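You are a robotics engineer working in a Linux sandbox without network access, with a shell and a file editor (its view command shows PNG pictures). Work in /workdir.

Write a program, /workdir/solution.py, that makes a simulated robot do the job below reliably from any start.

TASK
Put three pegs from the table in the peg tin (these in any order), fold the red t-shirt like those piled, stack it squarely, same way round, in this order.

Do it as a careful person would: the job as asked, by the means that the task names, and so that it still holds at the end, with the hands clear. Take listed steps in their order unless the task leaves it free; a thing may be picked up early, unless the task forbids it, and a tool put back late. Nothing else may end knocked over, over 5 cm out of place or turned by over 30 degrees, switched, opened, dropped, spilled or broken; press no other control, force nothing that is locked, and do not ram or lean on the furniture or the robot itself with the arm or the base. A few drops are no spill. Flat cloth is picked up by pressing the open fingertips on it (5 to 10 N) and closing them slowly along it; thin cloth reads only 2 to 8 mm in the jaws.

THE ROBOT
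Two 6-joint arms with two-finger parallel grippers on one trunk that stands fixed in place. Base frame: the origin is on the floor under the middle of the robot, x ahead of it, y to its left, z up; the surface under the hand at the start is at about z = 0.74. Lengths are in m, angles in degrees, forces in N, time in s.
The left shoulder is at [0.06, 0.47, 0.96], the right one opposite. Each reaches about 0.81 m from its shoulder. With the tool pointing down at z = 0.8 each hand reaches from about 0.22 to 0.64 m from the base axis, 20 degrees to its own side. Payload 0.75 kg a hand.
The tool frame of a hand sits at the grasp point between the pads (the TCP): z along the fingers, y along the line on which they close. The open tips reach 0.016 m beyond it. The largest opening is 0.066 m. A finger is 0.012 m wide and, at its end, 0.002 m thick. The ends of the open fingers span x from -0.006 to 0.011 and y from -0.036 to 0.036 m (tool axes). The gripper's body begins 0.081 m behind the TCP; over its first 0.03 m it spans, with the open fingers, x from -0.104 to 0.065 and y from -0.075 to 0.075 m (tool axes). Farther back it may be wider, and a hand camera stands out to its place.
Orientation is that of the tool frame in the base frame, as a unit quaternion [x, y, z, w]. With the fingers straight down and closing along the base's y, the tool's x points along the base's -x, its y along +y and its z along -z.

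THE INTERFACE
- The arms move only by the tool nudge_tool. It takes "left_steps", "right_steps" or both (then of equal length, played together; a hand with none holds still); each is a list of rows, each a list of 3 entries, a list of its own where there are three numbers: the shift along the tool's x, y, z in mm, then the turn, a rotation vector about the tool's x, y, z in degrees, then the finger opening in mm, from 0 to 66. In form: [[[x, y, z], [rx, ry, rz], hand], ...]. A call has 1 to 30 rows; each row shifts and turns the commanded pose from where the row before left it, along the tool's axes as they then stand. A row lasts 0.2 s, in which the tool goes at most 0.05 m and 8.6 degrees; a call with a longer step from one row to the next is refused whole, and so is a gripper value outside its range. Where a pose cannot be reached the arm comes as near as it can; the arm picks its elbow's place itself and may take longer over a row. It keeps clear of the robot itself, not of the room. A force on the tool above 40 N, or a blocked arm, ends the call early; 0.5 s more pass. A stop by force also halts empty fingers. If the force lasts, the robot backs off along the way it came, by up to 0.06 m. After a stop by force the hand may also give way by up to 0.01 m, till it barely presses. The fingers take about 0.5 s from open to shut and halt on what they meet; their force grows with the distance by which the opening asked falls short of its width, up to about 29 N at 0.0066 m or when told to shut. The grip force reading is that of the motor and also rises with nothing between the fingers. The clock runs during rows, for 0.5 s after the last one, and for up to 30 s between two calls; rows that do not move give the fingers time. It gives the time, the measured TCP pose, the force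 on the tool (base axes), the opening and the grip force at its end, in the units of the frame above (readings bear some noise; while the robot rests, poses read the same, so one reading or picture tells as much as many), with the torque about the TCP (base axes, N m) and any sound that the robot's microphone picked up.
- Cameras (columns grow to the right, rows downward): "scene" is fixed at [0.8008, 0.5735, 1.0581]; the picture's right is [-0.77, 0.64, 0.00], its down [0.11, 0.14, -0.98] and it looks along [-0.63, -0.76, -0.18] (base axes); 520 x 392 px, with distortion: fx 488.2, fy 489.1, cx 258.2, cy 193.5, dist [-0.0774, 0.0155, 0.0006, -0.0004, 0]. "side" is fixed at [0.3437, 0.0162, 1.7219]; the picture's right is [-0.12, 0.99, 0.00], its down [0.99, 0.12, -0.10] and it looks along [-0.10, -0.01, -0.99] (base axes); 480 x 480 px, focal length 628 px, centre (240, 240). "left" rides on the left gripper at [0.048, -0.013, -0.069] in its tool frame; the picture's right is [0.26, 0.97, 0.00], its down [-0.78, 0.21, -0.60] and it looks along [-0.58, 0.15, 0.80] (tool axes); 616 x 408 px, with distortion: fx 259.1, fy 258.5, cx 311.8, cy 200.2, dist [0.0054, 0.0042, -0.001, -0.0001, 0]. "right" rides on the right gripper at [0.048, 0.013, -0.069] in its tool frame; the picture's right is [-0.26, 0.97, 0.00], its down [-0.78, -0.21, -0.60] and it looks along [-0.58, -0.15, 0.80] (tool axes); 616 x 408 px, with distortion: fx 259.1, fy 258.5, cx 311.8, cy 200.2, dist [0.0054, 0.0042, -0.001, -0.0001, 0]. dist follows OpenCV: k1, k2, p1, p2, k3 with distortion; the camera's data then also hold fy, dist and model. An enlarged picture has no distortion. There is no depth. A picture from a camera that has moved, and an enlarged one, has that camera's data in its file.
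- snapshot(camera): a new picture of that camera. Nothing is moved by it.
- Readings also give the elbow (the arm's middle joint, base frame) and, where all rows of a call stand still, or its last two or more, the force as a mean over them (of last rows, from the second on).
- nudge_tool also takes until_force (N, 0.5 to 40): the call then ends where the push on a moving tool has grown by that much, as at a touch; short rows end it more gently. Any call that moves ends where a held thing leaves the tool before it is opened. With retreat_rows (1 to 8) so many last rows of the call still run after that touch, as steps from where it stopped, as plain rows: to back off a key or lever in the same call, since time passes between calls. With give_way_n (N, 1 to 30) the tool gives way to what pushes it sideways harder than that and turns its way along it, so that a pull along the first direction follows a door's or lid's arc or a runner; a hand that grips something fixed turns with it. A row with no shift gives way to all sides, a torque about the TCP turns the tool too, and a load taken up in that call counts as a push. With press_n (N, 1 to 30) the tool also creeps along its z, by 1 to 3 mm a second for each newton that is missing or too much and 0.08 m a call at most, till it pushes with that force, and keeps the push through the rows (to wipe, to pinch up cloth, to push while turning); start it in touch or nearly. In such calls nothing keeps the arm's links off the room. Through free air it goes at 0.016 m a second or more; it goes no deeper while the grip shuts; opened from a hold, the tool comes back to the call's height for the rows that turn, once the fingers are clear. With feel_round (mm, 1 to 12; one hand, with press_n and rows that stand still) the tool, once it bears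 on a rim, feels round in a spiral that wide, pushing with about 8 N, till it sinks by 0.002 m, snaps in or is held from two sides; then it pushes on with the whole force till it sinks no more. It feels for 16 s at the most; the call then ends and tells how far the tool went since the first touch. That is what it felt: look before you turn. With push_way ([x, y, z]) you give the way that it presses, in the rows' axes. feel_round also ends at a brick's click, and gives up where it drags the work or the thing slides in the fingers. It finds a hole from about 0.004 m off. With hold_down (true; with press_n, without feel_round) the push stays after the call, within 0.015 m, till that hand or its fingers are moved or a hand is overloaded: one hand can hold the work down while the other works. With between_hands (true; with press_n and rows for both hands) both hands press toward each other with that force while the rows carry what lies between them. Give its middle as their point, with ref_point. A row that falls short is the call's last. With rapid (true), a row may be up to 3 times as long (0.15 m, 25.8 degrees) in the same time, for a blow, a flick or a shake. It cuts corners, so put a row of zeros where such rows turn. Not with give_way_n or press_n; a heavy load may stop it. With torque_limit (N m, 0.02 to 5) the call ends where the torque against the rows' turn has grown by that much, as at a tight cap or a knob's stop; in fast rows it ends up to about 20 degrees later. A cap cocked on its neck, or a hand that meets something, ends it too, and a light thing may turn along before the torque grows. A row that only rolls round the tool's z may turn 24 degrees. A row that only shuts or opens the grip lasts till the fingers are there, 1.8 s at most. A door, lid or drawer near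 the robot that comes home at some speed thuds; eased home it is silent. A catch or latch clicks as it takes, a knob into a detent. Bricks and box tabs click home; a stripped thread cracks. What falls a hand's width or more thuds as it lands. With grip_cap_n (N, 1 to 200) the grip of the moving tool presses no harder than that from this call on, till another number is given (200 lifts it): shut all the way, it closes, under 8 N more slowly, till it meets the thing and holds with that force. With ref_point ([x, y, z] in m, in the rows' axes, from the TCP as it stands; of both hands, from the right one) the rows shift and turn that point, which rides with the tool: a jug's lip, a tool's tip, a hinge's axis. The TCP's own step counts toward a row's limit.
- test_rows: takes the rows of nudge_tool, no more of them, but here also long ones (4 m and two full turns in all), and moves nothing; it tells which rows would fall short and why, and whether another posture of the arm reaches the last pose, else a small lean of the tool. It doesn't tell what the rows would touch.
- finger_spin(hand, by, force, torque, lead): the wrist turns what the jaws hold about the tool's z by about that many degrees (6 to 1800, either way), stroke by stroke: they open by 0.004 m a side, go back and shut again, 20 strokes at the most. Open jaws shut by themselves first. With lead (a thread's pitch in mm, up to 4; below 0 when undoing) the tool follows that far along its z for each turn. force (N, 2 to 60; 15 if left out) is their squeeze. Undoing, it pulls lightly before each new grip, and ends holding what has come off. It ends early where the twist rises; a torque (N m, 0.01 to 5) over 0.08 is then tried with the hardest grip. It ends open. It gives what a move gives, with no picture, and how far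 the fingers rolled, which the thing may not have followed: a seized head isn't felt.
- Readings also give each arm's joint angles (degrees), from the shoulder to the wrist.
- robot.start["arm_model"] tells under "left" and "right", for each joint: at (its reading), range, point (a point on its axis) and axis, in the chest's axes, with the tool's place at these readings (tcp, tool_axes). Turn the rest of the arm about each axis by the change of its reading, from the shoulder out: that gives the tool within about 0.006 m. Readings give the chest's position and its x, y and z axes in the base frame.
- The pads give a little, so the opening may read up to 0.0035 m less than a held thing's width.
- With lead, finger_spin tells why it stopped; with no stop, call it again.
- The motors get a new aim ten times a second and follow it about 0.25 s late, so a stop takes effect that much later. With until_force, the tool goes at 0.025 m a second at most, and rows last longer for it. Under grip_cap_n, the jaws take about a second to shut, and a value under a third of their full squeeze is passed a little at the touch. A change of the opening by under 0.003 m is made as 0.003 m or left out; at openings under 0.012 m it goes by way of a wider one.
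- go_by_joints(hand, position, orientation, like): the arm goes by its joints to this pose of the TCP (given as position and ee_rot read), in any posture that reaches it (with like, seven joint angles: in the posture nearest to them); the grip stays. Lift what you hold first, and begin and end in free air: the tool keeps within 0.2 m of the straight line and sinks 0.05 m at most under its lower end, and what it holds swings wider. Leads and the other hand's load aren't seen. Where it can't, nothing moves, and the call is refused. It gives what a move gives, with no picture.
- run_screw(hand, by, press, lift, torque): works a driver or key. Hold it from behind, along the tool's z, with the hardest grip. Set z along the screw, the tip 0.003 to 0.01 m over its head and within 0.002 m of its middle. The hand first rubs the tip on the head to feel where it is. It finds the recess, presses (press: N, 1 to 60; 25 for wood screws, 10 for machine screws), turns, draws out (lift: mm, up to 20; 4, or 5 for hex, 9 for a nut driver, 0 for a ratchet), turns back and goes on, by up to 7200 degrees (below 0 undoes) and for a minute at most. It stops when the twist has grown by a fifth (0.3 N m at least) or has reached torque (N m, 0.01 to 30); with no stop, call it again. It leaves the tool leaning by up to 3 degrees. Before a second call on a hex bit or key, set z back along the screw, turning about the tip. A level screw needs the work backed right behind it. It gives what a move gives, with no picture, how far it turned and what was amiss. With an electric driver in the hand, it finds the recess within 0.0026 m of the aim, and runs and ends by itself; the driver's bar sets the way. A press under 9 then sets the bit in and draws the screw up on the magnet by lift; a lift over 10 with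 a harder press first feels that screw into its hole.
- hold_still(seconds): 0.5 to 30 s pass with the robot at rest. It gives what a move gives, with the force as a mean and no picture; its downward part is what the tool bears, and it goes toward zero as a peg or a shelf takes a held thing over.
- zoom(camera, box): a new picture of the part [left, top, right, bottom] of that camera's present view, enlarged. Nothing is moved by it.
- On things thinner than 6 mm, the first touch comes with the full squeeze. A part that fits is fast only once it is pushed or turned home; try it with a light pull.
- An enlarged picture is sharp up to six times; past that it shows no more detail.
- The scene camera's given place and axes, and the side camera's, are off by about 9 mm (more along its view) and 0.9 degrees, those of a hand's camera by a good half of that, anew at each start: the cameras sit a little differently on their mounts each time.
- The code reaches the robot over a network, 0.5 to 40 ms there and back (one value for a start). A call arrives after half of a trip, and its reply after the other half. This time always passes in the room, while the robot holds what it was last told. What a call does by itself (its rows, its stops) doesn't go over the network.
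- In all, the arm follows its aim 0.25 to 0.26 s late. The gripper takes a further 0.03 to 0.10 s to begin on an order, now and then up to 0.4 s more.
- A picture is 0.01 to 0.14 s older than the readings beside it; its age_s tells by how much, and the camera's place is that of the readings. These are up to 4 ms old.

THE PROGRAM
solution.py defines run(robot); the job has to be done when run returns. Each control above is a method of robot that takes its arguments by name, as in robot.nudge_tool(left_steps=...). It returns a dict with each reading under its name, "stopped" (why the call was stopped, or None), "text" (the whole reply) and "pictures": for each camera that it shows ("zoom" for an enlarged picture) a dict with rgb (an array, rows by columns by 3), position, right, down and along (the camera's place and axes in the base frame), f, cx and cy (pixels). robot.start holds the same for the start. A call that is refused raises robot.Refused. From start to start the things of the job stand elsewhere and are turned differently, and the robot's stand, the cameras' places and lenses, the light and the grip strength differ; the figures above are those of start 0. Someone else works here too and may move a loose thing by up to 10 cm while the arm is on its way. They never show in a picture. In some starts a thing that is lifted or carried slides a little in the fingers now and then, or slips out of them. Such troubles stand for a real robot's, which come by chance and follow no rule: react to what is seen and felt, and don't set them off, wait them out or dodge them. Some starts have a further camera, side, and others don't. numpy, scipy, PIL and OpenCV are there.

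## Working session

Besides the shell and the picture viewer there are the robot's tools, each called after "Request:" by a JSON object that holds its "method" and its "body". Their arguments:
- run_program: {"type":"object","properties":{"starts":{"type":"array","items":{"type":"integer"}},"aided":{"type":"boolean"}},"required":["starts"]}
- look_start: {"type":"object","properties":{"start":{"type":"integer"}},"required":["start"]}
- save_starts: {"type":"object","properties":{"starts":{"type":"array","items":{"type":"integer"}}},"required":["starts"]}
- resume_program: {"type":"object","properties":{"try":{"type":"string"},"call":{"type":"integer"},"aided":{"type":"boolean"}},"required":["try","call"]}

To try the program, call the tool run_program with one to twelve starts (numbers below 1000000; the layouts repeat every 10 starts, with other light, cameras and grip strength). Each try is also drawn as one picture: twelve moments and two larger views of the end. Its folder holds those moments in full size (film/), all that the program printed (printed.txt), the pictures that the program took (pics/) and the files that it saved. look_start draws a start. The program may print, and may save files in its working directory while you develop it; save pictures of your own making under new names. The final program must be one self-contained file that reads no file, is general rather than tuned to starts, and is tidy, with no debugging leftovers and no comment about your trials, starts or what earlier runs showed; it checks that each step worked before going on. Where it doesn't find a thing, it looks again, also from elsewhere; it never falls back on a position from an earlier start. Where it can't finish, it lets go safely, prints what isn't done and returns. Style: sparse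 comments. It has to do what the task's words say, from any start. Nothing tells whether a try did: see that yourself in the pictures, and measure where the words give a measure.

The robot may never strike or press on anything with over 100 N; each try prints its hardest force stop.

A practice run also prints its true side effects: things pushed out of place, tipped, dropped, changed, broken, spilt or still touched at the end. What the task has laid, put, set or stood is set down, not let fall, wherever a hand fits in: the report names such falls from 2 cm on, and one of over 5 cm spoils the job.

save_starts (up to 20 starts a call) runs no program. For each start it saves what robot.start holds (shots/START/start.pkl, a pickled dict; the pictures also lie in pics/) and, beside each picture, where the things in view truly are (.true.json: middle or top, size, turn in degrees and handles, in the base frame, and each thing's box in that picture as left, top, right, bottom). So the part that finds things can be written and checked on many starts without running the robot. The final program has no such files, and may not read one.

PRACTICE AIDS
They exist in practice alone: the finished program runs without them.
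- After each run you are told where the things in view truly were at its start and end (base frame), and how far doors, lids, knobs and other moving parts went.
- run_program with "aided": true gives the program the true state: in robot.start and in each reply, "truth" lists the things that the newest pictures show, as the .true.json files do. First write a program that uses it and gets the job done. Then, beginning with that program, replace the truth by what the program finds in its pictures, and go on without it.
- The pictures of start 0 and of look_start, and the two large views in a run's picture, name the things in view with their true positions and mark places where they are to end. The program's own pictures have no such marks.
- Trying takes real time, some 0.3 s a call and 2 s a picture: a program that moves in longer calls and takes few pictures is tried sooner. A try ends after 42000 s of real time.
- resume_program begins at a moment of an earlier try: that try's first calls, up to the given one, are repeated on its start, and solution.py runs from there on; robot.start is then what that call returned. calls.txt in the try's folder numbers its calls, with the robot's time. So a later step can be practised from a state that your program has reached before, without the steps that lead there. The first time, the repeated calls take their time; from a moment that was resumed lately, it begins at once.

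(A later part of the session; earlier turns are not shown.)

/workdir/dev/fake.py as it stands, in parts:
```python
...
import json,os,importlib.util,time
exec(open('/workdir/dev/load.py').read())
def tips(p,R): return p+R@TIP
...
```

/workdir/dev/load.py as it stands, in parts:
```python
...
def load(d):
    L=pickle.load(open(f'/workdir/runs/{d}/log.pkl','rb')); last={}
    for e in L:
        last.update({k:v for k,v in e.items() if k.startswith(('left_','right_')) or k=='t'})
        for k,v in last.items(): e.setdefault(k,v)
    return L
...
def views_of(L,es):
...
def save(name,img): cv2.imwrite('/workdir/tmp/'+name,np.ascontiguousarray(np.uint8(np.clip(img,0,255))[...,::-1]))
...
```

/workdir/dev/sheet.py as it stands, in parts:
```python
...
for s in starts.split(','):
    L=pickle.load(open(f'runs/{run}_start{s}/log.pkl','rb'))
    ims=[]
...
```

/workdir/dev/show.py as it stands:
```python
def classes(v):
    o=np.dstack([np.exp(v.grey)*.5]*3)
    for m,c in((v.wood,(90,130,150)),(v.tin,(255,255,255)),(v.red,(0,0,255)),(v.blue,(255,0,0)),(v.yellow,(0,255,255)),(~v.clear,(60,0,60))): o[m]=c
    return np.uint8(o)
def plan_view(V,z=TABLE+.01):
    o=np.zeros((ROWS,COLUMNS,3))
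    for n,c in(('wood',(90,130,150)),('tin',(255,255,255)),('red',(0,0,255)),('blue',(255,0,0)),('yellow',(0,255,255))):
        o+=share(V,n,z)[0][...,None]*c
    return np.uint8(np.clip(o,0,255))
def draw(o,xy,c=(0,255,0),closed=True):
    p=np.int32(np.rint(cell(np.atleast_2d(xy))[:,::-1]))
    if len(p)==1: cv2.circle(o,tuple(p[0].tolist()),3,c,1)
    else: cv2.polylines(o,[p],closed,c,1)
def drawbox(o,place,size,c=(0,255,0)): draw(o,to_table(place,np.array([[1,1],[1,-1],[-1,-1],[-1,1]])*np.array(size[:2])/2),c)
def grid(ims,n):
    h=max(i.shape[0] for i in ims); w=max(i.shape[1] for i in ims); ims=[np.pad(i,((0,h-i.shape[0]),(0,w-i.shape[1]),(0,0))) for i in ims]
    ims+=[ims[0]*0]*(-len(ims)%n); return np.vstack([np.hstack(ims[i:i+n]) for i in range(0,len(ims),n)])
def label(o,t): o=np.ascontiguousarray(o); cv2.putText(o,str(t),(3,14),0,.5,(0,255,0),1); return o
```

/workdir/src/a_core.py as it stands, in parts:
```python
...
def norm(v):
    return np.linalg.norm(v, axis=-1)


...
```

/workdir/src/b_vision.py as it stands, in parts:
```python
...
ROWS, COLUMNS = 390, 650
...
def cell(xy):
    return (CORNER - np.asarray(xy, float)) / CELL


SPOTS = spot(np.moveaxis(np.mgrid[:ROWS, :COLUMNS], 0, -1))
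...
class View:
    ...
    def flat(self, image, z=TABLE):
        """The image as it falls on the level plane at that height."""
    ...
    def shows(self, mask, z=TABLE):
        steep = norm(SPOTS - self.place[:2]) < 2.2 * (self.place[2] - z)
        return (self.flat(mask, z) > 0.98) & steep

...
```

Request:
{"method": "run_program", "body": {"starts": [0,1,2,3,4,5,6,7,8,9,10,11], "aided": true}}

```text
start 0: the program ran to its end; ended at 248 s after 177 calls; force stops 1, the hardest at 48 N; side effects: peg tin was pushed out of place; picture: runs/009_start0/film.png
truly, at the start (base frame, m): peg middle [0.299, -0.151, 0.748], turned 75.0 degrees; peg tin top [0.486, -0.113, 0.744], turned 148.0 degrees; peg middle [0.39, -0.256, 0.748], turned -13.0 degrees; peg middle [0.368, -0.158, 0.748], turned -94.0 degrees; red t-shirt middle [0.431, 0.148, 0.773], its own corners (two of the hem, then the upper outer ends) [[0.406, 0.057, 0.742], [0.33, 0.216, 0.745], [0.404, 0.212, 0.741], [0.44, 0.129, 0.741]], the middle of its top edge [0.426, 0.215, 0.742], 18% lying open; peg jaw middle [0.288, -0.153, 0.748], turned to -0.0 degrees (shut 0.0, open 17.0); peg jaw middle [0.379, -0.153, 0.748], turned to -0.0 degrees (shut 0.0, open 17.0); peg jaw middle [0.387, -0.245, 0.748], turned to -0.0 degrees (shut 0.0, open 17.0); peg tin middle [0.486, -0.113, 0.76], turned 148.0 degrees; folded yellow t-shirt middle [0.38, -0.444, 0.771], turned -89.0 degrees; folded blue t-shirt middle [0.38, -0.453, 0.75], turned -92.0 degrees
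truly, at the end (base frame, m): peg middle [0.614, -0.335, 0.752], turned 134.0 degrees; peg tin top [0.599, -0.35, 0.744], turned 147.0 degrees; peg middle [0.581, -0.365, 0.752], turned -50.0 degrees; peg middle [0.597, -0.334, 0.768], turned -52.0 degrees; red t-shirt middle [0.381, -0.441, 0.794], its own corners (two of the hem, then the upper outer ends) [[0.337, -0.35, 0.813], [0.321, -0.514, 0.799], [0.501, -0.548, 0.753], [0.529, -0.4, 0.775]], the middle of its top edge [0.498, -0.442, 0.773], 35% lying open; folded yellow t-shirt middle [0.38, -0.444, 0.771], turned -89.0 degrees; folded blue t-shirt middle [0.38, -0.453, 0.75], turned -92.0 degrees; peg jaw middle [0.586, -0.354, 0.752], turned to -0.0 degrees (shut 0.0, open 17.0); peg jaw middle [0.602, -0.324, 0.768], turned to -0.0 degrees (shut 0.0, open 17.0); peg tin middle [0.599, -0.35, 0.76], turned 147.0 degrees; peg jaw middle [0.61, -0.346, 0.752], turned to -0.0 degrees (shut 0.0, open 17.0)
truly, parts that move: peg jaw turns from 0 (shut) to 17 (open) degrees: -0 at the start, -0 to -0 on the way, -0 at the end; peg jaw turns from 0 (shut) to 17 (open) degrees: -0 at the start, -0 to -0 on the way, -0 at the end; peg jaw turns from 0 (shut) to 17 (open) degrees: -0 at the start, -0 to -0 on the way, -0 at the end; peg jaw turns from 0 (shut) to 17 (open) degrees: -0 at the start, -0 to -0 on the way, -0 at the end; peg jaw turns from 0 (shut) to 17 (open) degrees: -0 at the start, -0 to -0 on the way, -0 at the end; peg jaw turns from 0 (shut) to 17 (open) degrees: -0 at the start, -0 to -0 on the way, -0 at the end; peg jaw turns from 0 (shut) to 17 (open) degrees: -0 at the start, -0 to -0 on the way, -0 at the end; peg jaw turns from 0 (shut) to 17 (open) degrees: -0 at the start, -0 to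 -0 on the way, -0 at the end

start 1: the program ran to its end; ended at 291 s after 215 calls; force stops 2, the hardest at 48 N; side effects: peg tin was pushed out of place; picture: runs/009_start1/film.png
truly, at the start (base frame, m): peg middle [0.227, -0.165, 0.748], turned -128.0 degrees; peg tin top [0.693, -0.176, 0.744], turned -46.0 degrees; peg middle [0.265, -0.265, 0.748], turned 54.0 degrees; peg middle [0.33, -0.16, 0.748], turned 71.0 degrees; red t-shirt middle [0.376, 0.122, 0.773], its own corners (two of the hem, then the upper outer ends) [[0.3, 0.064, 0.742], [0.337, 0.237, 0.745], [0.393, 0.188, 0.741], [0.371, 0.101, 0.741]], the middle of its top edge [0.413, 0.178, 0.742], 18% lying open; peg jaw middle [0.319, -0.162, 0.748], turned to -0.0 degrees (shut 0.0, open 17.0); peg jaw middle [0.254, -0.263, 0.748], turned to -0.0 degrees (shut 0.0, open 17.0); peg jaw middle [0.238, -0.168, 0.748], turned to -0.0 degrees (shut 0.0, open 17.0); folded yellow t-shirt middle [0.427, -0.459, 0.771], turned -95.0 degrees; folded blue t-shirt middle [0.425, -0.472, 0.75], turned -97.0 degrees; peg tin middle [0.693, -0.176, 0.76], turned -46.0 degrees
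truly, at the end (base frame, m): peg middle [0.68, -0.331, 0.752], turned 15.0 degrees; peg tin top [0.702, -0.345, 0.744], turned -42.0 degrees; peg middle [0.719, -0.365, 0.752], turned 20.0 degrees; peg middle [0.702, -0.339, 0.752], turned -161.0 degrees; red t-shirt middle [0.447, -0.466, 0.799], its own corners (two of the hem, then the upper outer ends) [[0.51, -0.39, 0.786], [0.473, -0.566, 0.758], [0.585, -0.465, 0.775], [0.47, -0.528, 0.791]], the middle of its top edge [0.546, -0.501, 0.772], 28% lying open; folded yellow t-shirt middle [0.427, -0.459, 0.771], turned -95.0 degrees; folded blue t-shirt middle [0.425, -0.472, 0.75], turned -97.0 degrees; peg jaw middle [0.672, -0.322, 0.752], turned to -0.0 degrees (shut 0.0, open 17.0); peg tin middle [0.702, -0.345, 0.76], turned -42.0 degrees; peg jaw middle [0.71, -0.357, 0.752], turned to -0.0 degrees (shut 0.0, open 17.0); peg jaw middle [0.71, -0.347, 0.752], turned to -0.0 degrees (shut 0.0, open 17.0)
truly, parts that move: peg jaw turns from 0 (shut) to 17 (open) degrees: -0 at the start, -0 to -0 on the way, -0 at the end; peg jaw turns from 0 (shut) to 17 (open) degrees: -0 at the start, -0 to -0 on the way, -0 at the end; peg jaw turns from 0 (shut) to 17 (open) degrees: -0 at the start, -0 to -0 on the way, -0 at the end; peg jaw turns from 0 (shut) to 17 (open) degrees: -0 at the start, -0 to -0 on the way, -0 at the end; peg jaw turns from 0 (shut) to 17 (open) degrees: -0 at the start, -0 to -0 on the way, -0 at the end; peg jaw turns from 0 (shut) to 17 (open) degrees: -0 at the start, -0 to -0 on the way, -0 at the end; peg jaw turns from 0 (shut) to 17 (open) degrees: -0 at the start, -0 to -0 on the way, -0 at the end; peg jaw turns from 0 (shut) to 17 (open) degrees: -0 at the start, -0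 to -0 on the way, -0 at the end

start 2: the program ran to its end; ended at 278 s after 219 calls; force stops 1, the hardest at 53 N; side effects: peg tin was pushed out of place; picture: runs/009_start2/film.png
truly, at the start (base frame, m): peg middle [0.258, -0.195, 0.748], turned -74.0 degrees; peg tin top [0.666, -0.174, 0.744], turned -2.0 degrees; peg middle [0.321, -0.187, 0.748], turned -62.0 degrees; peg middle [0.326, -0.266, 0.748], turned -165.0 degrees; red t-shirt middle [0.389, 0.129, 0.773], its own corners (two of the hem, then the upper outer ends) [[0.326, 0.058, 0.742], [0.329, 0.235, 0.745], [0.393, 0.198, 0.741], [0.389, 0.108, 0.741]], the middle of its top edge [0.415, 0.191, 0.742], 18% lying open; peg jaw middle [0.327, -0.177, 0.748], turned to -0.0 degrees (shut 0.0, open 17.0); peg jaw middle [0.267, -0.187, 0.748], turned to -0.0 degrees (shut 0.0, open 17.0); folded yellow t-shirt middle [0.374, -0.487, 0.771], turned -63.0 degrees; peg jaw middle [0.334, -0.275, 0.748], turned to -0.0 degrees (shut 0.0, open 17.0); folded blue t-shirt middle [0.377, -0.499, 0.75], turned -66.0 degrees; peg tin middle [0.666, -0.174, 0.76], turned -2.0 degrees
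truly, at the end (base frame, m): peg middle [0.657, -0.333, 0.752], turned -179.0 degrees; peg tin top [0.674, -0.314, 0.744], turned 0.0 degrees; peg middle [0.653, -0.296, 0.752], turned -167.0 degrees; peg middle [0.67, -0.324, 0.758], turned -178.0 degrees; red t-shirt middle [0.368, -0.491, 0.799], its own corners (two of the hem, then the upper outer ends) [[0.282, -0.435, 0.782], [0.405, -0.551, 0.792], [0.344, -0.463, 0.791], [0.501, -0.406, 0.76]], the middle of its top edge [0.479, -0.438, 0.781], 29% lying open; folded yellow t-shirt middle [0.374, -0.487, 0.771], turned -63.0 degrees; folded blue t-shirt middle [0.377, -0.499, 0.75], turned -66.0 degrees; peg jaw middle [0.663, -0.343, 0.752], turned to -0.0 degrees (shut 0.0, open 17.0); peg jaw middle [0.675, -0.33, 0.767], turned to -0.0 degrees (shut 0.0, open 17.0); peg jaw middle [0.66, -0.305, 0.752], turned to -0.0 degrees (shut 0.0, open 17.0); peg tin middle [0.674, -0.314, 0.76], turned 0.0 degrees
truly, parts that move: peg jaw turns from 0 (shut) to 17 (open) degrees: -0 at the start, -0 to -0 on the way, -0 at the end; peg jaw turns from 0 (shut) to 17 (open) degrees: -0 at the start, -0 to -0 on the way, -0 at the end; peg jaw turns from 0 (shut) to 17 (open) degrees: -0 at the start, -0 to -0 on the way, -0 at the end; peg jaw turns from 0 (shut) to 17 (open) degrees: -0 at the start, -0 to -0 on the way, -0 at the end; peg jaw turns from 0 (shut) to 17 (open) degrees: -0 at the start, -0 to -0 on the way, -0 at the end; peg jaw turns from 0 (shut) to 17 (open) degrees: -0 at the start, -0 to -0 on the way, -0 at the end; peg jaw turns from 0 (shut) to 17 (open) degrees: -0 at the start, -0 to -0 on the way, -0 at the end; peg jaw turns from 0 (shut) to 17 (open) degrees: -0 at the start, -0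 to -0 on the way, -0 at the end

start 3: the program ran to its end; ended at 291 s after 210 calls; force stops 0; side effects: peg tin was pushed out of place; picture: runs/009_start3/film.png
truly, at the start (base frame, m): peg middle [0.31, -0.234, 0.748], turned 17.0 degrees; peg tin top [0.441, -0.056, 0.744], turned -111.0 degrees; peg middle [0.259, -0.169, 0.748], turned -142.0 degrees; peg middle [0.325, -0.15, 0.748], turned -87.0 degrees; red t-shirt middle [0.429, 0.186, 0.773], its own corners (two of the hem, then the upper outer ends) [[0.35, 0.134, 0.742], [0.398, 0.304, 0.745], [0.451, 0.251, 0.741], [0.423, 0.165, 0.741]], the middle of its top edge [0.47, 0.239, 0.742], 18% lying open; peg tin middle [0.441, -0.056, 0.76], turned -111.0 degrees; peg jaw middle [0.335, -0.144, 0.748], turned to -0.0 degrees (shut 0.0, open 17.0); peg jaw middle [0.302, -0.225, 0.748], turned to -0.0 degrees (shut 0.0, open 17.0); peg jaw middle [0.269, -0.174, 0.748], turned to -0.0 degrees (shut 0.0, open 17.0); folded yellow t-shirt middle [0.42, -0.393, 0.771], turned -95.0 degrees; folded blue t-shirt middle [0.418, -0.406, 0.75], turned -98.0 degrees
truly, at the end (base frame, m): peg middle [0.647, -0.334, 0.752], turned -98.0 degrees; peg tin top [0.635, -0.336, 0.744], turned -108.0 degrees; peg middle [0.615, -0.338, 0.752], turned -95.0 degrees; peg middle [0.655, -0.343, 0.768], turned 86.0 degrees; red t-shirt middle [0.453, -0.399, 0.799], its own corners (two of the hem, then the upper outer ends) [[0.461, -0.348, 0.783], [0.509, -0.464, 0.784], [0.533, -0.436, 0.774], [0.587, -0.354, 0.772]], the middle of its top edge [0.528, -0.384, 0.783], 29% lying open; folded yellow t-shirt middle [0.42, -0.393, 0.771], turned -95.0 degrees; folded blue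 t-shirt middle [0.418, -0.406, 0.75], turned -98.0 degrees; peg jaw middle [0.645, -0.348, 0.768], turned to -0.0 degrees (shut 0.0, open 17.0); peg jaw middle [0.626, -0.334, 0.752], turned to -0.0 degrees (shut 0.0, open 17.0); peg tin middle [0.635, -0.336, 0.76], turned -108.0 degrees; peg jaw middle [0.658, -0.33, 0.752], turned to -0.0 degrees (shut 0.0, open 17.0)
truly, parts that move: peg jaw turns from 0 (shut) to 17 (open) degrees: -0 at the start, -0 to -0 on the way, -0 at the end; peg jaw turns from 0 (shut) to 17 (open) degrees: -0 at the start, -0 to -0 on the way, -0 at the end; peg jaw turns from 0 (shut) to 17 (open) degrees: -0 at the start, -0 to -0 on the way, -0 at the end; peg jaw turns from 0 (shut) to 17 (open) degrees: -0 at the start, -0 to -0 on the way, -0 at the end; peg jaw turns from 0 (shut) to 17 (open) degrees: -0 at the start, -0 to -0 on the way, -0 at the end; peg jaw turns from 0 (shut) to 17 (open) degrees: -0 at the start, -0 to -0 on the way, -0 at the end; peg jaw turns from 0 (shut) to 17 (open) degrees: -0 at the start, -0 to -0 on the way, -0 at the end; peg jaw turns from 0 (shut) to 17 (open) degrees: -0 at the start, -0 to -0 on the way, -0 at the end

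start 4: the program ran to its end; ended at 139 s after 101 calls; force stops 0; side effects: peg tin was pushed out of place; picture: runs/009_start4/film.png
truly, at the start (base frame, m): peg middle [0.351, -0.191, 0.748], turned -176.0 degrees; peg tin top [0.724, -0.215, 0.744], turned -2.0 degrees; peg middle [0.332, -0.124, 0.748], turned -69.0 degrees; peg middle [0.277, -0.194, 0.748], turned -89.0 degrees; red t-shirt middle [0.451, 0.157, 0.773], its own corners (two of the hem, then the upper outer ends) [[0.434, 0.064, 0.742], [0.344, 0.216, 0.745], [0.419, 0.218, 0.741], [0.462, 0.138, 0.741]], the middle of its top edge [0.44, 0.223, 0.742], 18% lying open; folded yellow t-shirt middle [0.49, -0.375, 0.771], turned -103.0 degrees; folded blue t-shirt middle [0.486, -0.385, 0.75], turned -106.0 degrees; peg jaw middle [0.357, -0.201, 0.748], turned to -0.0 degrees (shut 0.0, open 17.0); peg jaw middle [0.34, -0.116, 0.748], turned to -0.0 degrees (shut 0.0, open 17.0); peg jaw middle [0.287, -0.189, 0.748], turned to -0.0 degrees (shut 0.0, open 17.0); peg tin middle [0.724, -0.215, 0.76], turned -2.0 degrees
truly, at the end (base frame, m): peg middle [0.705, -0.341, 0.752], turned 176.0 degrees; peg tin top [0.719, -0.319, 0.744], turned -2.0 degrees; peg middle [0.709, -0.301, 0.752], turned -169.0 degrees; peg middle [0.728, -0.332, 0.747], turned 173.0 degrees; red t-shirt middle [0.446, -0.006, 0.748], its own corners (two of the hem, then the upper outer ends) [[0.334, -0.168, 0.742], [0.325, 0.028, 0.741], [0.468, 0.118, 0.741], [0.613, -0.167, 0.746]], the middle of its top edge [0.616, 0.089, 0.742], 69% lying open; folded yellow t-shirt middle [0.49, -0.375, 0.771], turned -103.0 degrees; folded blue t-shirt middle [0.486, -0.385, 0.75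], turned -106.0 degrees; peg jaw middle [0.716, -0.31, 0.752], turned to -0.0 degrees (shut 0.0, open 17.0)
truly, parts that move: peg jaw turns from 0 (shut) to 17 (open) degrees: -0 at the start, -0 to -0 on the way, -0 at the end; peg jaw turns from 0 (shut) to 17 (open) degrees: -0 at the start, -0 to -0 on the way, -0 at the end; peg jaw turns from 0 (shut) to 17 (open) degrees: -0 at the start, -0 to -0 on the way, -0 at the end; peg jaw turns from 0 (shut) to 17 (open) degrees: -0 at the start, -0 to -0 on the way, -0 at the end; peg jaw turns from 0 (shut) to 17 (open) degrees: -0 at the start, -0 to -0 on the way, -0 at the end; peg jaw turns from 0 (shut) to 17 (open) degrees: -0 at the start, -0 to -0 on the way, -0 at the end; peg jaw turns from 0 (shut) to 17 (open) degrees: -0 at the start, -0 to -0 on the way, -0 at the end; peg jaw turns from 0 (shut) to 17 (open) degrees: -0 at the start, -0 to -0 on the way, -0 at the end

start 5: the program ran to its end; ended at 262 s after 192 calls; force stops 0; side effects: peg tin was pushed out of place; picture: runs/009_start5/film.png
truly, at the start (base frame, m): peg middle [0.357, -0.278, 0.748], turned 179.0 degrees; peg tin top [0.433, -0.059, 0.744], turned -5.0 degrees; peg middle [0.34, -0.179, 0.748], turned -92.0 degrees; peg middle [0.278, -0.142, 0.748], turned 158.0 degrees; red t-shirt middle [0.414, 0.184, 0.773], its own corners (two of the hem, then the upper outer ends) [[0.339, 0.125, 0.742], [0.373, 0.299, 0.745], [0.43, 0.251, 0.741], [0.41, 0.163, 0.741]], the middle of its top edge [0.45, 0.241, 0.742], 19% lying open; peg jaw middle [0.279, -0.154, 0.748], turned to -0.0 degrees (shut 0.0, open 17.0); peg jaw middle [0.351, -0.174, 0.748], turned to -0.0 degrees (shut 0.0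, open 17.0); peg jaw middle [0.362, -0.288, 0.748], turned to -0.0 degrees (shut 0.0, open 17.0); peg tin middle [0.433, -0.059, 0.76], turned -5.0 degrees; folded yellow t-shirt middle [0.403, -0.425, 0.771], turned -77.0 degrees; folded blue t-shirt middle [0.405, -0.428, 0.75], turned -79.0 degrees
truly, at the end (base frame, m): peg middle [0.619, -0.339, 0.752], turned -171.0 degrees; peg tin top [0.612, -0.329, 0.744], turned -5.0 degrees; peg middle [0.604, -0.306, 0.752], turned -169.0 degrees; peg middle [0.602, -0.337, 0.763], turned -168.0 degrees; red t-shirt middle [0.421, -0.416, 0.801], its own corners (two of the hem, then the upper outer ends) [[0.494, -0.328, 0.774], [0.467, -0.454, 0.793], [0.429, -0.481, 0.796], [0.509, -0.334, 0.758]], the middle of its top edge [0.516, -0.388, 0.78], 25% lying open; folded yellow t-shirt middle [0.403, -0.425, 0.771], turned -77.0 degrees; folded blue t-shirt middle [0.405, -0.428, 0.75], turned -79.0 degrees; peg jaw middle [0.609, -0.346, 0.764], turned to -0.0 degrees (shut 0.0, open 17.0); peg tin middle [0.612, -0.329, 0.76], turned -5.0 degrees; peg jaw middle [0.611, -0.315, 0.752], turned to -0.0 degrees (shut 0.0, open 17.0); peg jaw middle [0.626, -0.348, 0.752], turned to -0.0 degrees (shut 0.0, open 17.0)
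truly, parts that move: peg jaw turns from 0 (shut) to 17 (open) degrees: -0 at the start, -0 to -0 on the way, -0 at the end; peg jaw turns from 0 (shut) to 17 (open) degrees: -0 at the start, -0 to -0 on the way, -0 at the end; peg jaw turns from 0 (shut) to 17 (open) degrees: -0 at the start, -0 to -0 on the way, -0 at the end; peg jaw turns from 0 (shut) to 17 (open) degrees: -0 at the start, -0 to -0 on the way, -0 at the end; peg jaw turns from 0 (shut) to 17 (open) degrees: -0 at the start, -0 to -0 on the way, -0 at the end; peg jaw turns from 0 (shut) to 17 (open) degrees: -0 at the start, -0 to -0 on the way, -0 at the end; peg jaw turns from 0 (shut) to 17 (open) degrees: -0 at the start, -0 to -0 on the way, -0 at the end; peg jaw turns from 0 (shut) to 17 (open) degrees: -0 at the start, -0 to -0 on the way, -0 at the end

start 6: the program ran to its end; ended at 235 s after 270 calls; force stops 0; side effects: peg tin was pushed out of place; picture: runs/009_start6/film.png
truly, at the start (base frame, m): peg middle [0.325, -0.361, 0.748], turned -162.0 degrees; peg tin top [0.614, -0.096, 0.744], turned 93.0 degrees; peg middle [0.327, -0.242, 0.748], turned 58.0 degrees; peg middle [0.392, -0.249, 0.748], turned -69.0 degrees; red t-shirt middle [0.356, 0.101, 0.773], its own corners (two of the hem, then the upper outer ends) [[0.311, 0.018, 0.742], [0.274, 0.191, 0.745], [0.345, 0.169, 0.741], [0.361, 0.08, 0.741]], the middle of its top edge [0.368, 0.168, 0.742], 18% lying open; peg jaw middle [0.399, -0.241, 0.748], turned to -0.0 degrees (shut 0.0, open 17.0); peg jaw middle [0.315, -0.241, 0.748], turned to -0.0 degrees (shut 0.0, open 17.0); peg jaw middle [0.333, -0.369, 0.748], turned to -0.0 degrees (shut 0.0, open 17.0); peg tin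 middle [0.614, -0.096, 0.76], turned 93.0 degrees; folded yellow t-shirt middle [0.462, -0.544, 0.771], turned -81.0 degrees; folded blue t-shirt middle [0.464, -0.546, 0.75], turned -84.0 degrees
truly, at the end (base frame, m): peg middle [0.611, -0.355, 0.752], turned -129.0 degrees; peg tin top [0.615, -0.336, 0.744], turned 96.0 degrees; peg middle [0.617, -0.323, 0.752], turned 50.0 degrees; peg middle [0.614, -0.357, 0.768], turned -128.0 degrees; red t-shirt middle [0.356, 0.101, 0.773], its own corners (two of the hem, then the upper outer ends) [[0.311, 0.018, 0.742], [0.274, 0.191, 0.745], [0.345, 0.169, 0.741], [0.361, 0.08, 0.741]], the middle of its top edge [0.368, 0.168, 0.742], 18% lying open
truly, parts that move: peg jaw turns from 0 (shut) to 17 (open) degrees: -0 at the start, -0 to -0 on the way, -0 at the end; peg jaw turns from 0 (shut) to 17 (open) degrees: -0 at the start, -0 to -0 on the way, -0 at the end; peg jaw turns from 0 (shut) to 17 (open) degrees: -0 at the start, -0 to -0 on the way, -0 at the end; peg jaw turns from 0 (shut) to 17 (open) degrees: -0 at the start, -0 to -0 on the way, -0 at the end; peg jaw turns from 0 (shut) to 17 (open) degrees: -0 at the start, -0 to -0 on the way, -0 at the end; peg jaw turns from 0 (shut) to 17 (open) degrees: -0 at the start, -0 to -0 on the way, -0 at the end; peg jaw turns from 0 (shut) to 17 (open) degrees: -0 at the start, -0 to -0 on the way, -0 at the end; peg jaw turns from 0 (shut) to 17 (open) degrees: -0 at the start, -0 to -0 on the way, -0 at the end

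start 7: the program ran to its end; ended at 320 s after 203 calls; force stops 1, the hardest at 45 N; side effects: peg tin was pushed out of place; picture: runs/009_start7/film.png
truly, at the start (base frame, m): peg middle [0.293, -0.2, 0.748], turned 14.0 degrees; peg tin top [0.431, -0.156, 0.744], turned -21.0 degrees; peg middle [0.236, -0.09, 0.748], turned -97.0 degrees; peg middle [0.222, -0.21, 0.748], turned 102.0 degrees; red t-shirt middle [0.294, 0.139, 0.773], its own corners (two of the hem, then the upper outer ends) [[0.264, 0.049, 0.742], [0.198, 0.213, 0.745], [0.272, 0.204, 0.741], [0.303, 0.119, 0.741]], the middle of its top edge [0.294, 0.206, 0.742], 18% lying open; peg jaw middle [0.247, -0.086, 0.748], turned to -0.0 degrees (shut 0.0, open 17.0); peg tin middle [0.431, -0.156, 0.76], turned -21.0 degrees; peg jaw middle [0.286, -0.191, 0.748], turned to -0.0 degrees (shut 0.0, open 17.0); folded yellow t-shirt middle [0.37, -0.381, 0.771], turned -79.0 degrees; peg jaw middle [0.213, -0.217, 0.748], turned to -0.0 degrees (shut 0.0, open 17.0); folded blue t-shirt middle [0.372, -0.383, 0.75], turned -82.0 degrees
truly, at the end (base frame, m): peg middle [0.601, -0.32, 0.752], turned -39.0 degrees; peg tin top [0.593, -0.335, 0.744], turned -21.0 degrees; peg middle [0.576, -0.34, 0.752], turned 144.0 degrees; peg middle [0.585, -0.326, 0.747], turned -45.0 degrees; red t-shirt middle [0.394, -0.369, 0.796], its own corners (two of the hem, then the upper outer ends) [[0.459, -0.326, 0.79], [0.408, -0.449, 0.783], [0.515, -0.405, 0.798], [0.448, -0.28, 0.741]], the middle of its top edge [0.479, -0.347, 0.785], 31% lying open; folded yellow t-shirt middle [0.371, -0.382, 0.771], turned -78.0 degrees; folded blue t-shirt middle [0.373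, -0.384, 0.75], turned -81.0 degrees; peg jaw middle [0.574, -0.351, 0.752], turned to -0.0 degrees (shut 0.0, open 17.0); peg jaw middle [0.581, -0.322, 0.757], turned to -0.0 degrees (shut 0.0, open 17.0); peg tin middle [0.593, -0.335, 0.76], turned -21.0 degrees; peg jaw middle [0.603, -0.309, 0.752], turned to -0.0 degrees (shut 0.0, open 17.0)
truly, parts that move: peg jaw turns from 0 (shut) to 17 (open) degrees: -0 at the start, -0 to -0 on the way, -0 at the end; peg jaw turns from 0 (shut) to 17 (open) degrees: -0 at the start, -0 to -0 on the way, -0 at the end; peg jaw turns from 0 (shut) to 17 (open) degrees: -0 at the start, -0 to -0 on the way, -0 at the end; peg jaw turns from 0 (shut) to 17 (open) degrees: -0 at the start, -0 to -0 on the way, -0 at the end; peg jaw turns from 0 (shut) to 17 (open) degrees: -0 at the start, -0 to -0 on the way, -0 at the end; peg jaw turns from 0 (shut) to 17 (open) degrees: -0 at the start, -0 to -0 on the way, -0 at the end; peg jaw turns from 0 (shut) to 17 (open) degrees: -0 at the start, -0 to -0 on the way, -0 at the end; peg jaw turns from 0 (shut) to 17 (open) degrees: -0 at the start, -0 to -0 on the way, -0 at the end

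start 8: the program ran to its end; ended at 272 s after 205 calls; force stops 0; side effects: peg tin was pushed out of place; picture: runs/009_start8/film.png
truly, at the start (base frame, m): peg middle [0.274, -0.14, 0.748], turned -104.0 degrees; peg tin top [0.469, -0.159, 0.744], turned -123.0 degrees; peg middle [0.351, -0.148, 0.748], turned -81.0 degrees; peg middle [0.321, -0.228, 0.748], turned 4.0 degrees; red t-shirt middle [0.431, 0.138, 0.773], its own corners (two of the hem, then the upper outer ends) [[0.382, 0.057, 0.742], [0.353, 0.231, 0.745], [0.424, 0.206, 0.741], [0.435, 0.117, 0.741]], the middle of its top edge [0.446, 0.204, 0.742], 18% lying open; peg tin middle [0.469, -0.159, 0.76], turned -123.0 degrees; peg jaw middle [0.315, -0.218, 0.748], turned to -0.0 degrees (shut 0.0, open 17.0); peg jaw middle [0.36, -0.141, 0.748], turned to -0.0 degrees (shut 0.0, open 17.0); folded yellow t-shirt middle [0.466, -0.4, 0.771], turned -72.0 degrees; peg jaw middle [0.285, -0.138, 0.748], turned to -0.0 degrees (shut 0.0, open 17.0); folded blue t-shirt middle [0.468, -0.405, 0.75], turned -74.0 degrees
truly, at the end (base frame, m): peg middle [0.297, -0.28, 0.752], turned -109.0 degrees; peg tin top [0.282, -0.283, 0.744], turned -122.0 degrees; peg middle [0.261, -0.279, 0.752], turned -111.0 degrees; peg middle [0.302, -0.294, 0.768], turned 72.0 degrees; red t-shirt middle [0.469, -0.387, 0.801], its own corners (two of the hem, then the upper outer ends) [[0.523, -0.285, 0.763], [0.511, -0.443, 0.783], [0.468, -0.371, 0.807], [0.587, -0.334, 0.77]], the middle of its top edge [0.552, -0.38, 0.803], 27% lying open; folded yellow t-shirt middle [0.466, -0.4, 0.771], turned -72.0 degrees; folded blue t-shirt middle [0.468, -0.405, 0.75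], turned -74.0 degrees; peg jaw middle [0.291, -0.296, 0.768], turned to -0.0 degrees (shut 0.0, open 17.0); peg jaw middle [0.308, -0.278, 0.752], turned to -0.0 degrees (shut 0.0, open 17.0); peg tin middle [0.282, -0.283, 0.76], turned -122.0 degrees; peg jaw middle [0.273, -0.278, 0.752], turned to -0.0 degrees (shut 0.0, open 17.0)
truly, parts that move: peg jaw turns from 0 (shut) to 17 (open) degrees: -0 at the start, -0 to -0 on the way, -0 at the end; peg jaw turns from 0 (shut) to 17 (open) degrees: -0 at the start, -0 to -0 on the way, -0 at the end; peg jaw turns from 0 (shut) to 17 (open) degrees: -0 at the start, -0 to -0 on the way, -0 at the end; peg jaw turns from 0 (shut) to 17 (open) degrees: -0 at the start, -0 to -0 on the way, -0 at the end; peg jaw turns from 0 (shut) to 17 (open) degrees: -0 at the start, -0 to -0 on the way, -0 at the end; peg jaw turns from 0 (shut) to 17 (open) degrees: -0 at the start, -0 to -0 on the way, -0 at the end; peg jaw turns from 0 (shut) to 17 (open) degrees: -0 at the start, -0 to -0 on the way, -0 at the end; peg jaw turns from 0 (shut) to 17 (open) degrees: -0 at the start, -0 to -0 on the way, -0 at the end

start 9: the program ran to its end; ended at 238 s after 186 calls; force stops 0; side effects: peg tin was pushed out of place; picture: runs/009_start9/film.png
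truly, at the start (base frame, m): peg middle [0.327, -0.089, 0.748], turned -74.0 degrees; peg tin top [0.663, -0.11, 0.744], turned -9.0 degrees; peg middle [0.291, -0.192, 0.748], turned 178.0 degrees; peg middle [0.262, -0.116, 0.748], turned -90.0 degrees; red t-shirt middle [0.348, 0.241, 0.773], its own corners (two of the hem, then the upper outer ends) [[0.323, 0.15, 0.742], [0.247, 0.31, 0.745], [0.322, 0.305, 0.741], [0.357, 0.222, 0.741]], the middle of its top edge [0.344, 0.308, 0.742], 18% lying open; peg jaw middle [0.296, -0.202, 0.748], turned to -0.0 degrees (shut 0.0, open 17.0); folded yellow t-shirt middle [0.383, -0.341, 0.771], turned -74.0 degrees; peg jaw middle [0.335, -0.081, 0.748], turned to -0.0 degrees (shut 0.0, open 17.0); folded blue t-shirt middle [0.385, -0.344, 0.75], turned -76.0 degrees; peg jaw middle [0.272, -0.111, 0.748], turned to -0.0 degrees (shut 0.0, open 17.0); peg tin middle [0.663, -0.11, 0.76], turned -9.0 degrees
truly, at the end (base frame, m): peg middle [0.653, -0.328, 0.757], turned -148.0 degrees; peg tin top [0.665, -0.322, 0.744], turned -9.0 degrees; peg middle [0.678, -0.325, 0.752], turned -145.0 degrees; peg middle [0.639, -0.316, 0.749], turned -141.0 degrees; red t-shirt middle [0.393, -0.331, 0.799], its own corners (two of the hem, then the upper outer ends) [[0.471, -0.232, 0.766], [0.465, -0.345, 0.789], [0.445, -0.299, 0.796], [0.434, -0.345, 0.8]], the middle of its top edge [0.491, -0.334, 0.783], 26% lying open; folded yellow t-shirt middle [0.383, -0.341, 0.771], turned -74.0 degrees; folded blue t-shirt middle [0.385, -0.344, 0.75], turned -76.0 degrees; peg jaw middle [0.642, -0.311, 0.758], turned to -0.0 degrees (shut 0.0, open 17.0); peg jaw middle [0.657, -0.325, 0.746], turned to -0.0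 degrees (shut 0.0, open 17.0); peg tin middle [0.665, -0.322, 0.76], turned -9.0 degrees; peg jaw middle [0.689, -0.331, 0.752], turned to -0.0 degrees (shut 0.0, open 17.0)
truly, parts that move: peg jaw turns from 0 (shut) to 17 (open) degrees: -0 at the start, -0 to -0 on the way, -0 at the end; peg jaw turns from 0 (shut) to 17 (open) degrees: -0 at the start, -0 to -0 on the way, -0 at the end; peg jaw turns from 0 (shut) to 17 (open) degrees: -0 at the start, -0 to -0 on the way, -0 at the end; peg jaw turns from 0 (shut) to 17 (open) degrees: -0 at the start, -0 to -0 on the way, -0 at the end; peg jaw turns from 0 (shut) to 17 (open) degrees: -0 at the start, -0 to -0 on the way, -0 at the end; peg jaw turns from 0 (shut) to 17 (open) degrees: -0 at the start, -0 to -0 on the way, -0 at the end; peg jaw turns from 0 (shut) to 17 (open) degrees: -0 at the start, -0 to -0 on the way, -0 at the end; peg jaw turns from 0 (shut) to 17 (open) degrees: -0 at the start, -0 to -0 on the way, -0 at the end

start 10: the program ran to its end; ended at 150 s after 101 calls; force stops 0; side effects: peg tin was pushed out of place; picture: runs/009_start10/film.png
truly, at the start (base frame, m): peg middle [0.299, -0.151, 0.748], turned 75.0 degrees; peg tin top [0.486, -0.113, 0.744], turned 148.0 degrees; peg middle [0.39, -0.256, 0.748], turned -13.0 degrees; peg middle [0.369, -0.158, 0.748], turned -94.0 degrees; red t-shirt middle [0.431, 0.148, 0.773], its own corners (two of the hem, then the upper outer ends) [[0.406, 0.057, 0.742], [0.33, 0.216, 0.745], [0.404, 0.212, 0.741], [0.44, 0.129, 0.741]], the middle of its top edge [0.426, 0.216, 0.742], 18% lying open; peg jaw middle [0.387, -0.245, 0.748], turned to -0.0 degrees (shut 0.0, open 17.0); folded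 yellow t-shirt middle [0.381, -0.444, 0.771], turned -89.0 degrees; folded blue t-shirt middle [0.38, -0.453, 0.75], turned -92.0 degrees; peg jaw middle [0.379, -0.153, 0.748], turned to -0.0 degrees (shut 0.0, open 17.0); peg tin middle [0.486, -0.113, 0.76], turned 148.0 degrees; peg jaw middle [0.288, -0.153, 0.748], turned to -0.0 degrees (shut 0.0, open 17.0)
truly, at the end (base frame, m): peg middle [0.616, -0.338, 0.752], turned 133.0 degrees; peg tin top [0.602, -0.352, 0.744], turned 148.0 degrees; peg middle [0.587, -0.364, 0.752], turned -50.0 degrees; peg middle [0.6, -0.335, 0.768], turned -51.0 degrees; red t-shirt middle [0.447, -0.041, 0.749], its own corners (two of the hem, then the upper outer ends) [[0.303, -0.168, 0.742], [0.284, 0.112, 0.742], [0.584, 0.105, 0.775], [0.56, -0.215, 0.748]], the middle of its top edge [0.576, -0.067, 0.741], 66% lying open; peg jaw middle [0.604, -0.325, 0.768], turned to -0.0 degrees (shut 0.0, open 17.0); peg jaw middle [0.592, -0.353, 0.752], turned to -0.0 degrees (shut 0.0, open 17.0); peg tin middle [0.602, -0.352, 0.76], turned 148.0 degrees; peg jaw middle [0.612, -0.349, 0.752], turned to -0.0 degrees (shut 0.0, open 17.0); folded yellow t-shirt middle [0.381, -0.444, 0.771], turned -89.0 degrees; folded blue t-shirt middle [0.38, -0.453, 0.75], turned -92.0 degrees
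truly, parts that move: peg jaw turns from 0 (shut) to 17 (open) degrees: -0 at the start, -0 to -0 on the way, -0 at the end; peg jaw turns from 0 (shut) to 17 (open) degrees: -0 at the start, -0 to -0 on the way, -0 at the end; peg jaw turns from 0 (shut) to 17 (open) degrees: -0 at the start, -0 to -0 on the way, -0 at the end; peg jaw turns from 0 (shut) to 17 (open) degrees: -0 at the start, -0 to -0 on the way, -0 at the end; peg jaw turns from 0 (shut) to 17 (open) degrees: -0 at the start, -0 to -0 on the way, -0 at the end; peg jaw turns from 0 (shut) to 17 (open) degrees: -0 at the start, -0 to -0 on the way, -0 at the end; peg jaw turns from 0 (shut) to 17 (open) degrees: -0 at the start, -0 to -0 on the way, -0 at the end; peg jaw turns from 0 (shut) to 17 (open) degrees: -0 at the start, -0 to -0 on the way, -0 at the end

start 11: the program ran to its end; ended at 264 s after 196 calls; force stops 1, the hardest at 42 N; side effects: peg tin was pushed out of place; picture: runs/009_start11/film.png
truly, at the start (base frame, m): peg middle [0.227, -0.165, 0.748], turned -128.0 degrees; peg tin top [0.693, -0.176, 0.744], turned -46.0 degrees; peg middle [0.265, -0.265, 0.748], turned 54.0 degrees; peg middle [0.33, -0.16, 0.748], turned 71.0 degrees; red t-shirt middle [0.376, 0.122, 0.773], its own corners (two of the hem, then the upper outer ends) [[0.3, 0.064, 0.742], [0.337, 0.237, 0.745], [0.393, 0.188, 0.741], [0.371, 0.101, 0.741]], the middle of its top edge [0.413, 0.178, 0.742], 18% lying open; peg jaw middle [0.319, -0.162, 0.748], turned to -0.0 degrees (shut 0.0, open 17.0); folded yellow t-shirt middle [0.427, -0.459, 0.771], turned -95.0 degrees; peg jaw middle [0.238, -0.168, 0.748], turned to -0.0 degrees (shut 0.0, open 17.0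); peg jaw middle [0.254, -0.263, 0.748], turned to -0.0 degrees (shut 0.0, open 17.0); folded blue t-shirt middle [0.425, -0.472, 0.75], turned -97.0 degrees; peg tin middle [0.693, -0.176, 0.76], turned -46.0 degrees
truly, at the end (base frame, m): peg middle [0.692, -0.326, 0.752], turned 14.0 degrees; peg tin top [0.707, -0.338, 0.744], turned -44.0 degrees; peg middle [0.726, -0.356, 0.752], turned 17.0 degrees; peg middle [0.705, -0.335, 0.752], turned -163.0 degrees; red t-shirt middle [0.468, -0.464, 0.799], its own corners (two of the hem, then the upper outer ends) [[0.515, -0.392, 0.83], [0.472, -0.457, 0.783], [0.541, -0.498, 0.763], [0.587, -0.483, 0.757]], the middle of its top edge [0.556, -0.5, 0.769], 25% lying open; folded yellow t-shirt middle [0.427, -0.459, 0.771], turned -95.0 degrees; folded blue t-shirt middle [0.425, -0.472, 0.75], turned -97.0 degrees; peg jaw middle [0.685, -0.318, 0.752], turned to -0.0 degrees (shut 0.0, open 17.0); peg tin middle [0.707, -0.338, 0.76], turned -44.0 degrees; peg jaw middle [0.713, -0.344, 0.752], turned to -0.0 degrees (shut 0.0, open 17.0); peg jaw middle [0.718, -0.348, 0.752], turned to -0.0 degrees (shut 0.0, open 17.0)
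truly, parts that move: peg jaw turns from 0 (shut) to 17 (open) degrees: -0 at the start, -0 to -0 on the way, -0 at the end; peg jaw turns from 0 (shut) to 17 (open) degrees: -0 at the start, -0 to -0 on the way, -0 at the end; peg jaw turns from 0 (shut) to 17 (open) degrees: -0 at the start, -0 to -0 on the way, -0 at the end; peg jaw turns from 0 (shut) to 17 (open) degrees: -0 at the start, -0 to -0 on the way, -0 at the end; peg jaw turns from 0 (shut) to 17 (open) degrees: -0 at the start, -0 to -0 on the way, -0 at the end; peg jaw turns from 0 (shut) to 17 (open) degrees: -0 at the start, -0 to -0 on the way, -0 at the end; peg jaw turns from 0 (shut) to 17 (open) degrees: -0 at the start, -0 to -0 on the way, -0 at the end; peg jaw turns from 0 (shut) to 17 (open) degrees: -0 at the start, -0 to -0 on the way, -0 at the end
```

```bash
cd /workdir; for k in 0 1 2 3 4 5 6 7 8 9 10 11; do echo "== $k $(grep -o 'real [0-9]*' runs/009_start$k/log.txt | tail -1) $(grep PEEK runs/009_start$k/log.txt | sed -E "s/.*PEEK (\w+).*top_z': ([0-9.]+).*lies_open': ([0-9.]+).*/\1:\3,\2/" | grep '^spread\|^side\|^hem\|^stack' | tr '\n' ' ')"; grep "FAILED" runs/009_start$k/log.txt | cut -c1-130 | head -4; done
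```

```text
== 0 real 5057 spread:0.79,0.78 side1:0.54,0.779 side2:0.47,0.779 hem:0.31,0.811 stacked:0.35,0.833 
#93 let_go<put_down rows 7 t 140.2 real 1399 FAILED None 
#131 pinch<fold rows 4 t 198.0 real 2509 FAILED stopped in row 4 (right hand): the force on the tool passed its limit at 48 N (the
== 1 real 5156 spread:0.78,0.766 side1:0.61,0.772 side2:0.47,0.787 hem:0.31,0.794 stacked:0.28,0.834 
#96 pinch<spread rows 5 t 124.5 real 578 FAILED stopped in row 5 (left hand): the force on the tool passed its limit at 42 N (the 
#167 pinch<fold rows 4 t 241.6 real 3585 FAILED None 
#186 pinch<stack rows 3 t 265.5 real 4719 FAILED stopped in row 2 (right hand): the force on the tool passed its limit at 48 N (th
== 2 real 5214 spread:0.73,0.776 spread2:0.78,0.771 side1:0.65,0.788 side2:0.45,0.788 hem:0.29,0.828 stacked:0.29,0.835 
#127 pinch<spread rows 6 t 166.9 real 1229 FAILED stopped in row 2 (left hand): the held thing left the tool; the commanded pose i
#159 fold<fold_side rows 12 t 215.6 real 2328 FAILED None 
#160 put_down<fold rows 1 t 216.3 real 2348 FAILED None 
#161 let_go<put_down rows 7 t 218.0 real 2389 FAILED None 
== 3 real 5515 spread:0.81,0.776 side1:0.6,0.789 side2:0.44,0.79 hem:0.27,0.804 stacked:0.29,0.835 
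== 4 real 1440 spread:0.69,0.778 
#93 let_go<put_down rows 7 t 135.4 real 1406 FAILED None 
== 5 real 5311 spread:0.79,0.774 spread2:0.78,0.779 side1:0.6,0.791 side2:0.43,0.791 hem:0.25,0.802 stacked:0.25,0.841 
#177 stack<experiment rows 12 t 250.6 real 5174 FAILED None 
== 6 real 1015 
#247 pinch<spread rows 10 t 208.9 real 911 FAILED None 
#249 look_from<see rows 8 t 213.1 real 926 FAILED None 
#258 pinch<spread rows 10 t 220.8 real 958 FAILED None 
#260 look_from<see rows 8 t 224.9 real 974 FAILED None 
== 7 real 5632 spread:0.75,0.771 side1:0.58,0.784 side2:0.47,0.788 hem:0.32,0.8 stacked:0.31,0.839 
#156 pinch<fold rows 4 t 254.2 real 4621 FAILED None 
#175 pinch<stack rows 3 t 289.3 real 5249 FAILED stopped in row 2 (right hand): the force on the tool passed its limit at 45 N (th
== 8 real 5330 spread:0.82,0.772 spread2:0.8,0.771 side1:0.61,0.791 side2:0.45,0.791 hem:0.28,0.799 stacked:0.27,0.838 
#100 pinch<spread rows 6 t 133.0 real 1010 FAILED None 
#101 spread<heap rows 15 t 134.3 real 1057 FAILED stopped in row 4 (left hand): the arm was blocked (hand on the other arm); the c
#118 pinch<spread rows 6 t 163.9 real 1755 FAILED stopped in row 3 (right hand): the held thing left the tool; the commanded pose 
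== 9 real 4632 spread:0.81,0.775 side1:0.59,0.784 side2:0.42,0.784 hem:0.25,0.799 stacked:0.26,0.843 
== 10 real 1550 spread:0.66,0.785 
== 11 real 5063 spread:0.78,0.774 spread2:0.79,0.773 side1:0.61,0.778 side2:0.44,0.781 hem:0.31,0.804 stacked:0.25,0.84 
#120 pinch<fold rows 5 t 172.1 real 1964 FAILED None 
#167 pinch<stack rows 3 t 238.5 real 4664 FAILED stopped in row 3 (right hand): the force on the tool passed its limit at 42 N (th
```

```bash
cd /workdir; cat >> dev/load.py <<'E'
def plan_rgb(V,z):
    acc=np.zeros((ROWS,COLUMNS,3)); w=np.zeros((ROWS,COLUMNS))
    for v in V:
        s=v.shows(v.clear,z)*((v.place[2]-z)/norm(np.dstack([SPOTS-v.place[:2],np.full((ROWS,COLUMNS),v.place[2]-z)])))**8
        acc+=v.flat(v.rgb,z)*s[...,None]; w+=s
    return acc/(w[...,None]+1e-9)
def tagged(L,tag): return views_of(L,[e for e in L if e.get('tag')==tag])
def cut(o,x0=.74,x1=.2,y0=.3,y1=-.3):
    a,b=cell([x0,y0]).astype(int),cell([x1,y1]).astype(int); return np.uint8(o[a[0]:b[0],a[1]:b[1]].clip(0,255))
E
cat > dev/stages.py <<'E'
exec(open('/workdir/dev/load.py').read())
run,starts,tags=sys.argv[1],sys.argv[2].split(','),sys.argv[3].split(','); ims=[]
for s in starts:
    L=load(f'{run}_start{s}')
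    for tag in tags:
        V=tagged(L,tag)
        if not V: ims.append(np.zeros((270,270,3),np.uint8)); continue
        if tag.startswith('stacked'):
            t=[t for e in L for t in e.get('truth') or [] if 'yellow' in t['name']][-1]; c=t['centre']
            o=np.uint8(plan_rgb(V[-1:],.80)); drawbox(o,np.r_[c[:2],t['yaw']+90],(.229,.189)); o=cv2.resize(cut(o,c[0]+.18,c[0]-.18,c[1]+.18,c[1]-.18),(270,270))
        else: o=cut(plan_rgb(V,.746),y0=.28,y1=-.26)
        ims.append(label(o,f'{s} {tag}'))
save('a.png',grid(ims,int(sys.argv[4]) if len(sys.argv)>4 else len(tags)))
E
python dev/stages.py 009 0,1,2,3,5 spread,spread2,side1,side2,hem,stacked
```

```text
(no output)
```

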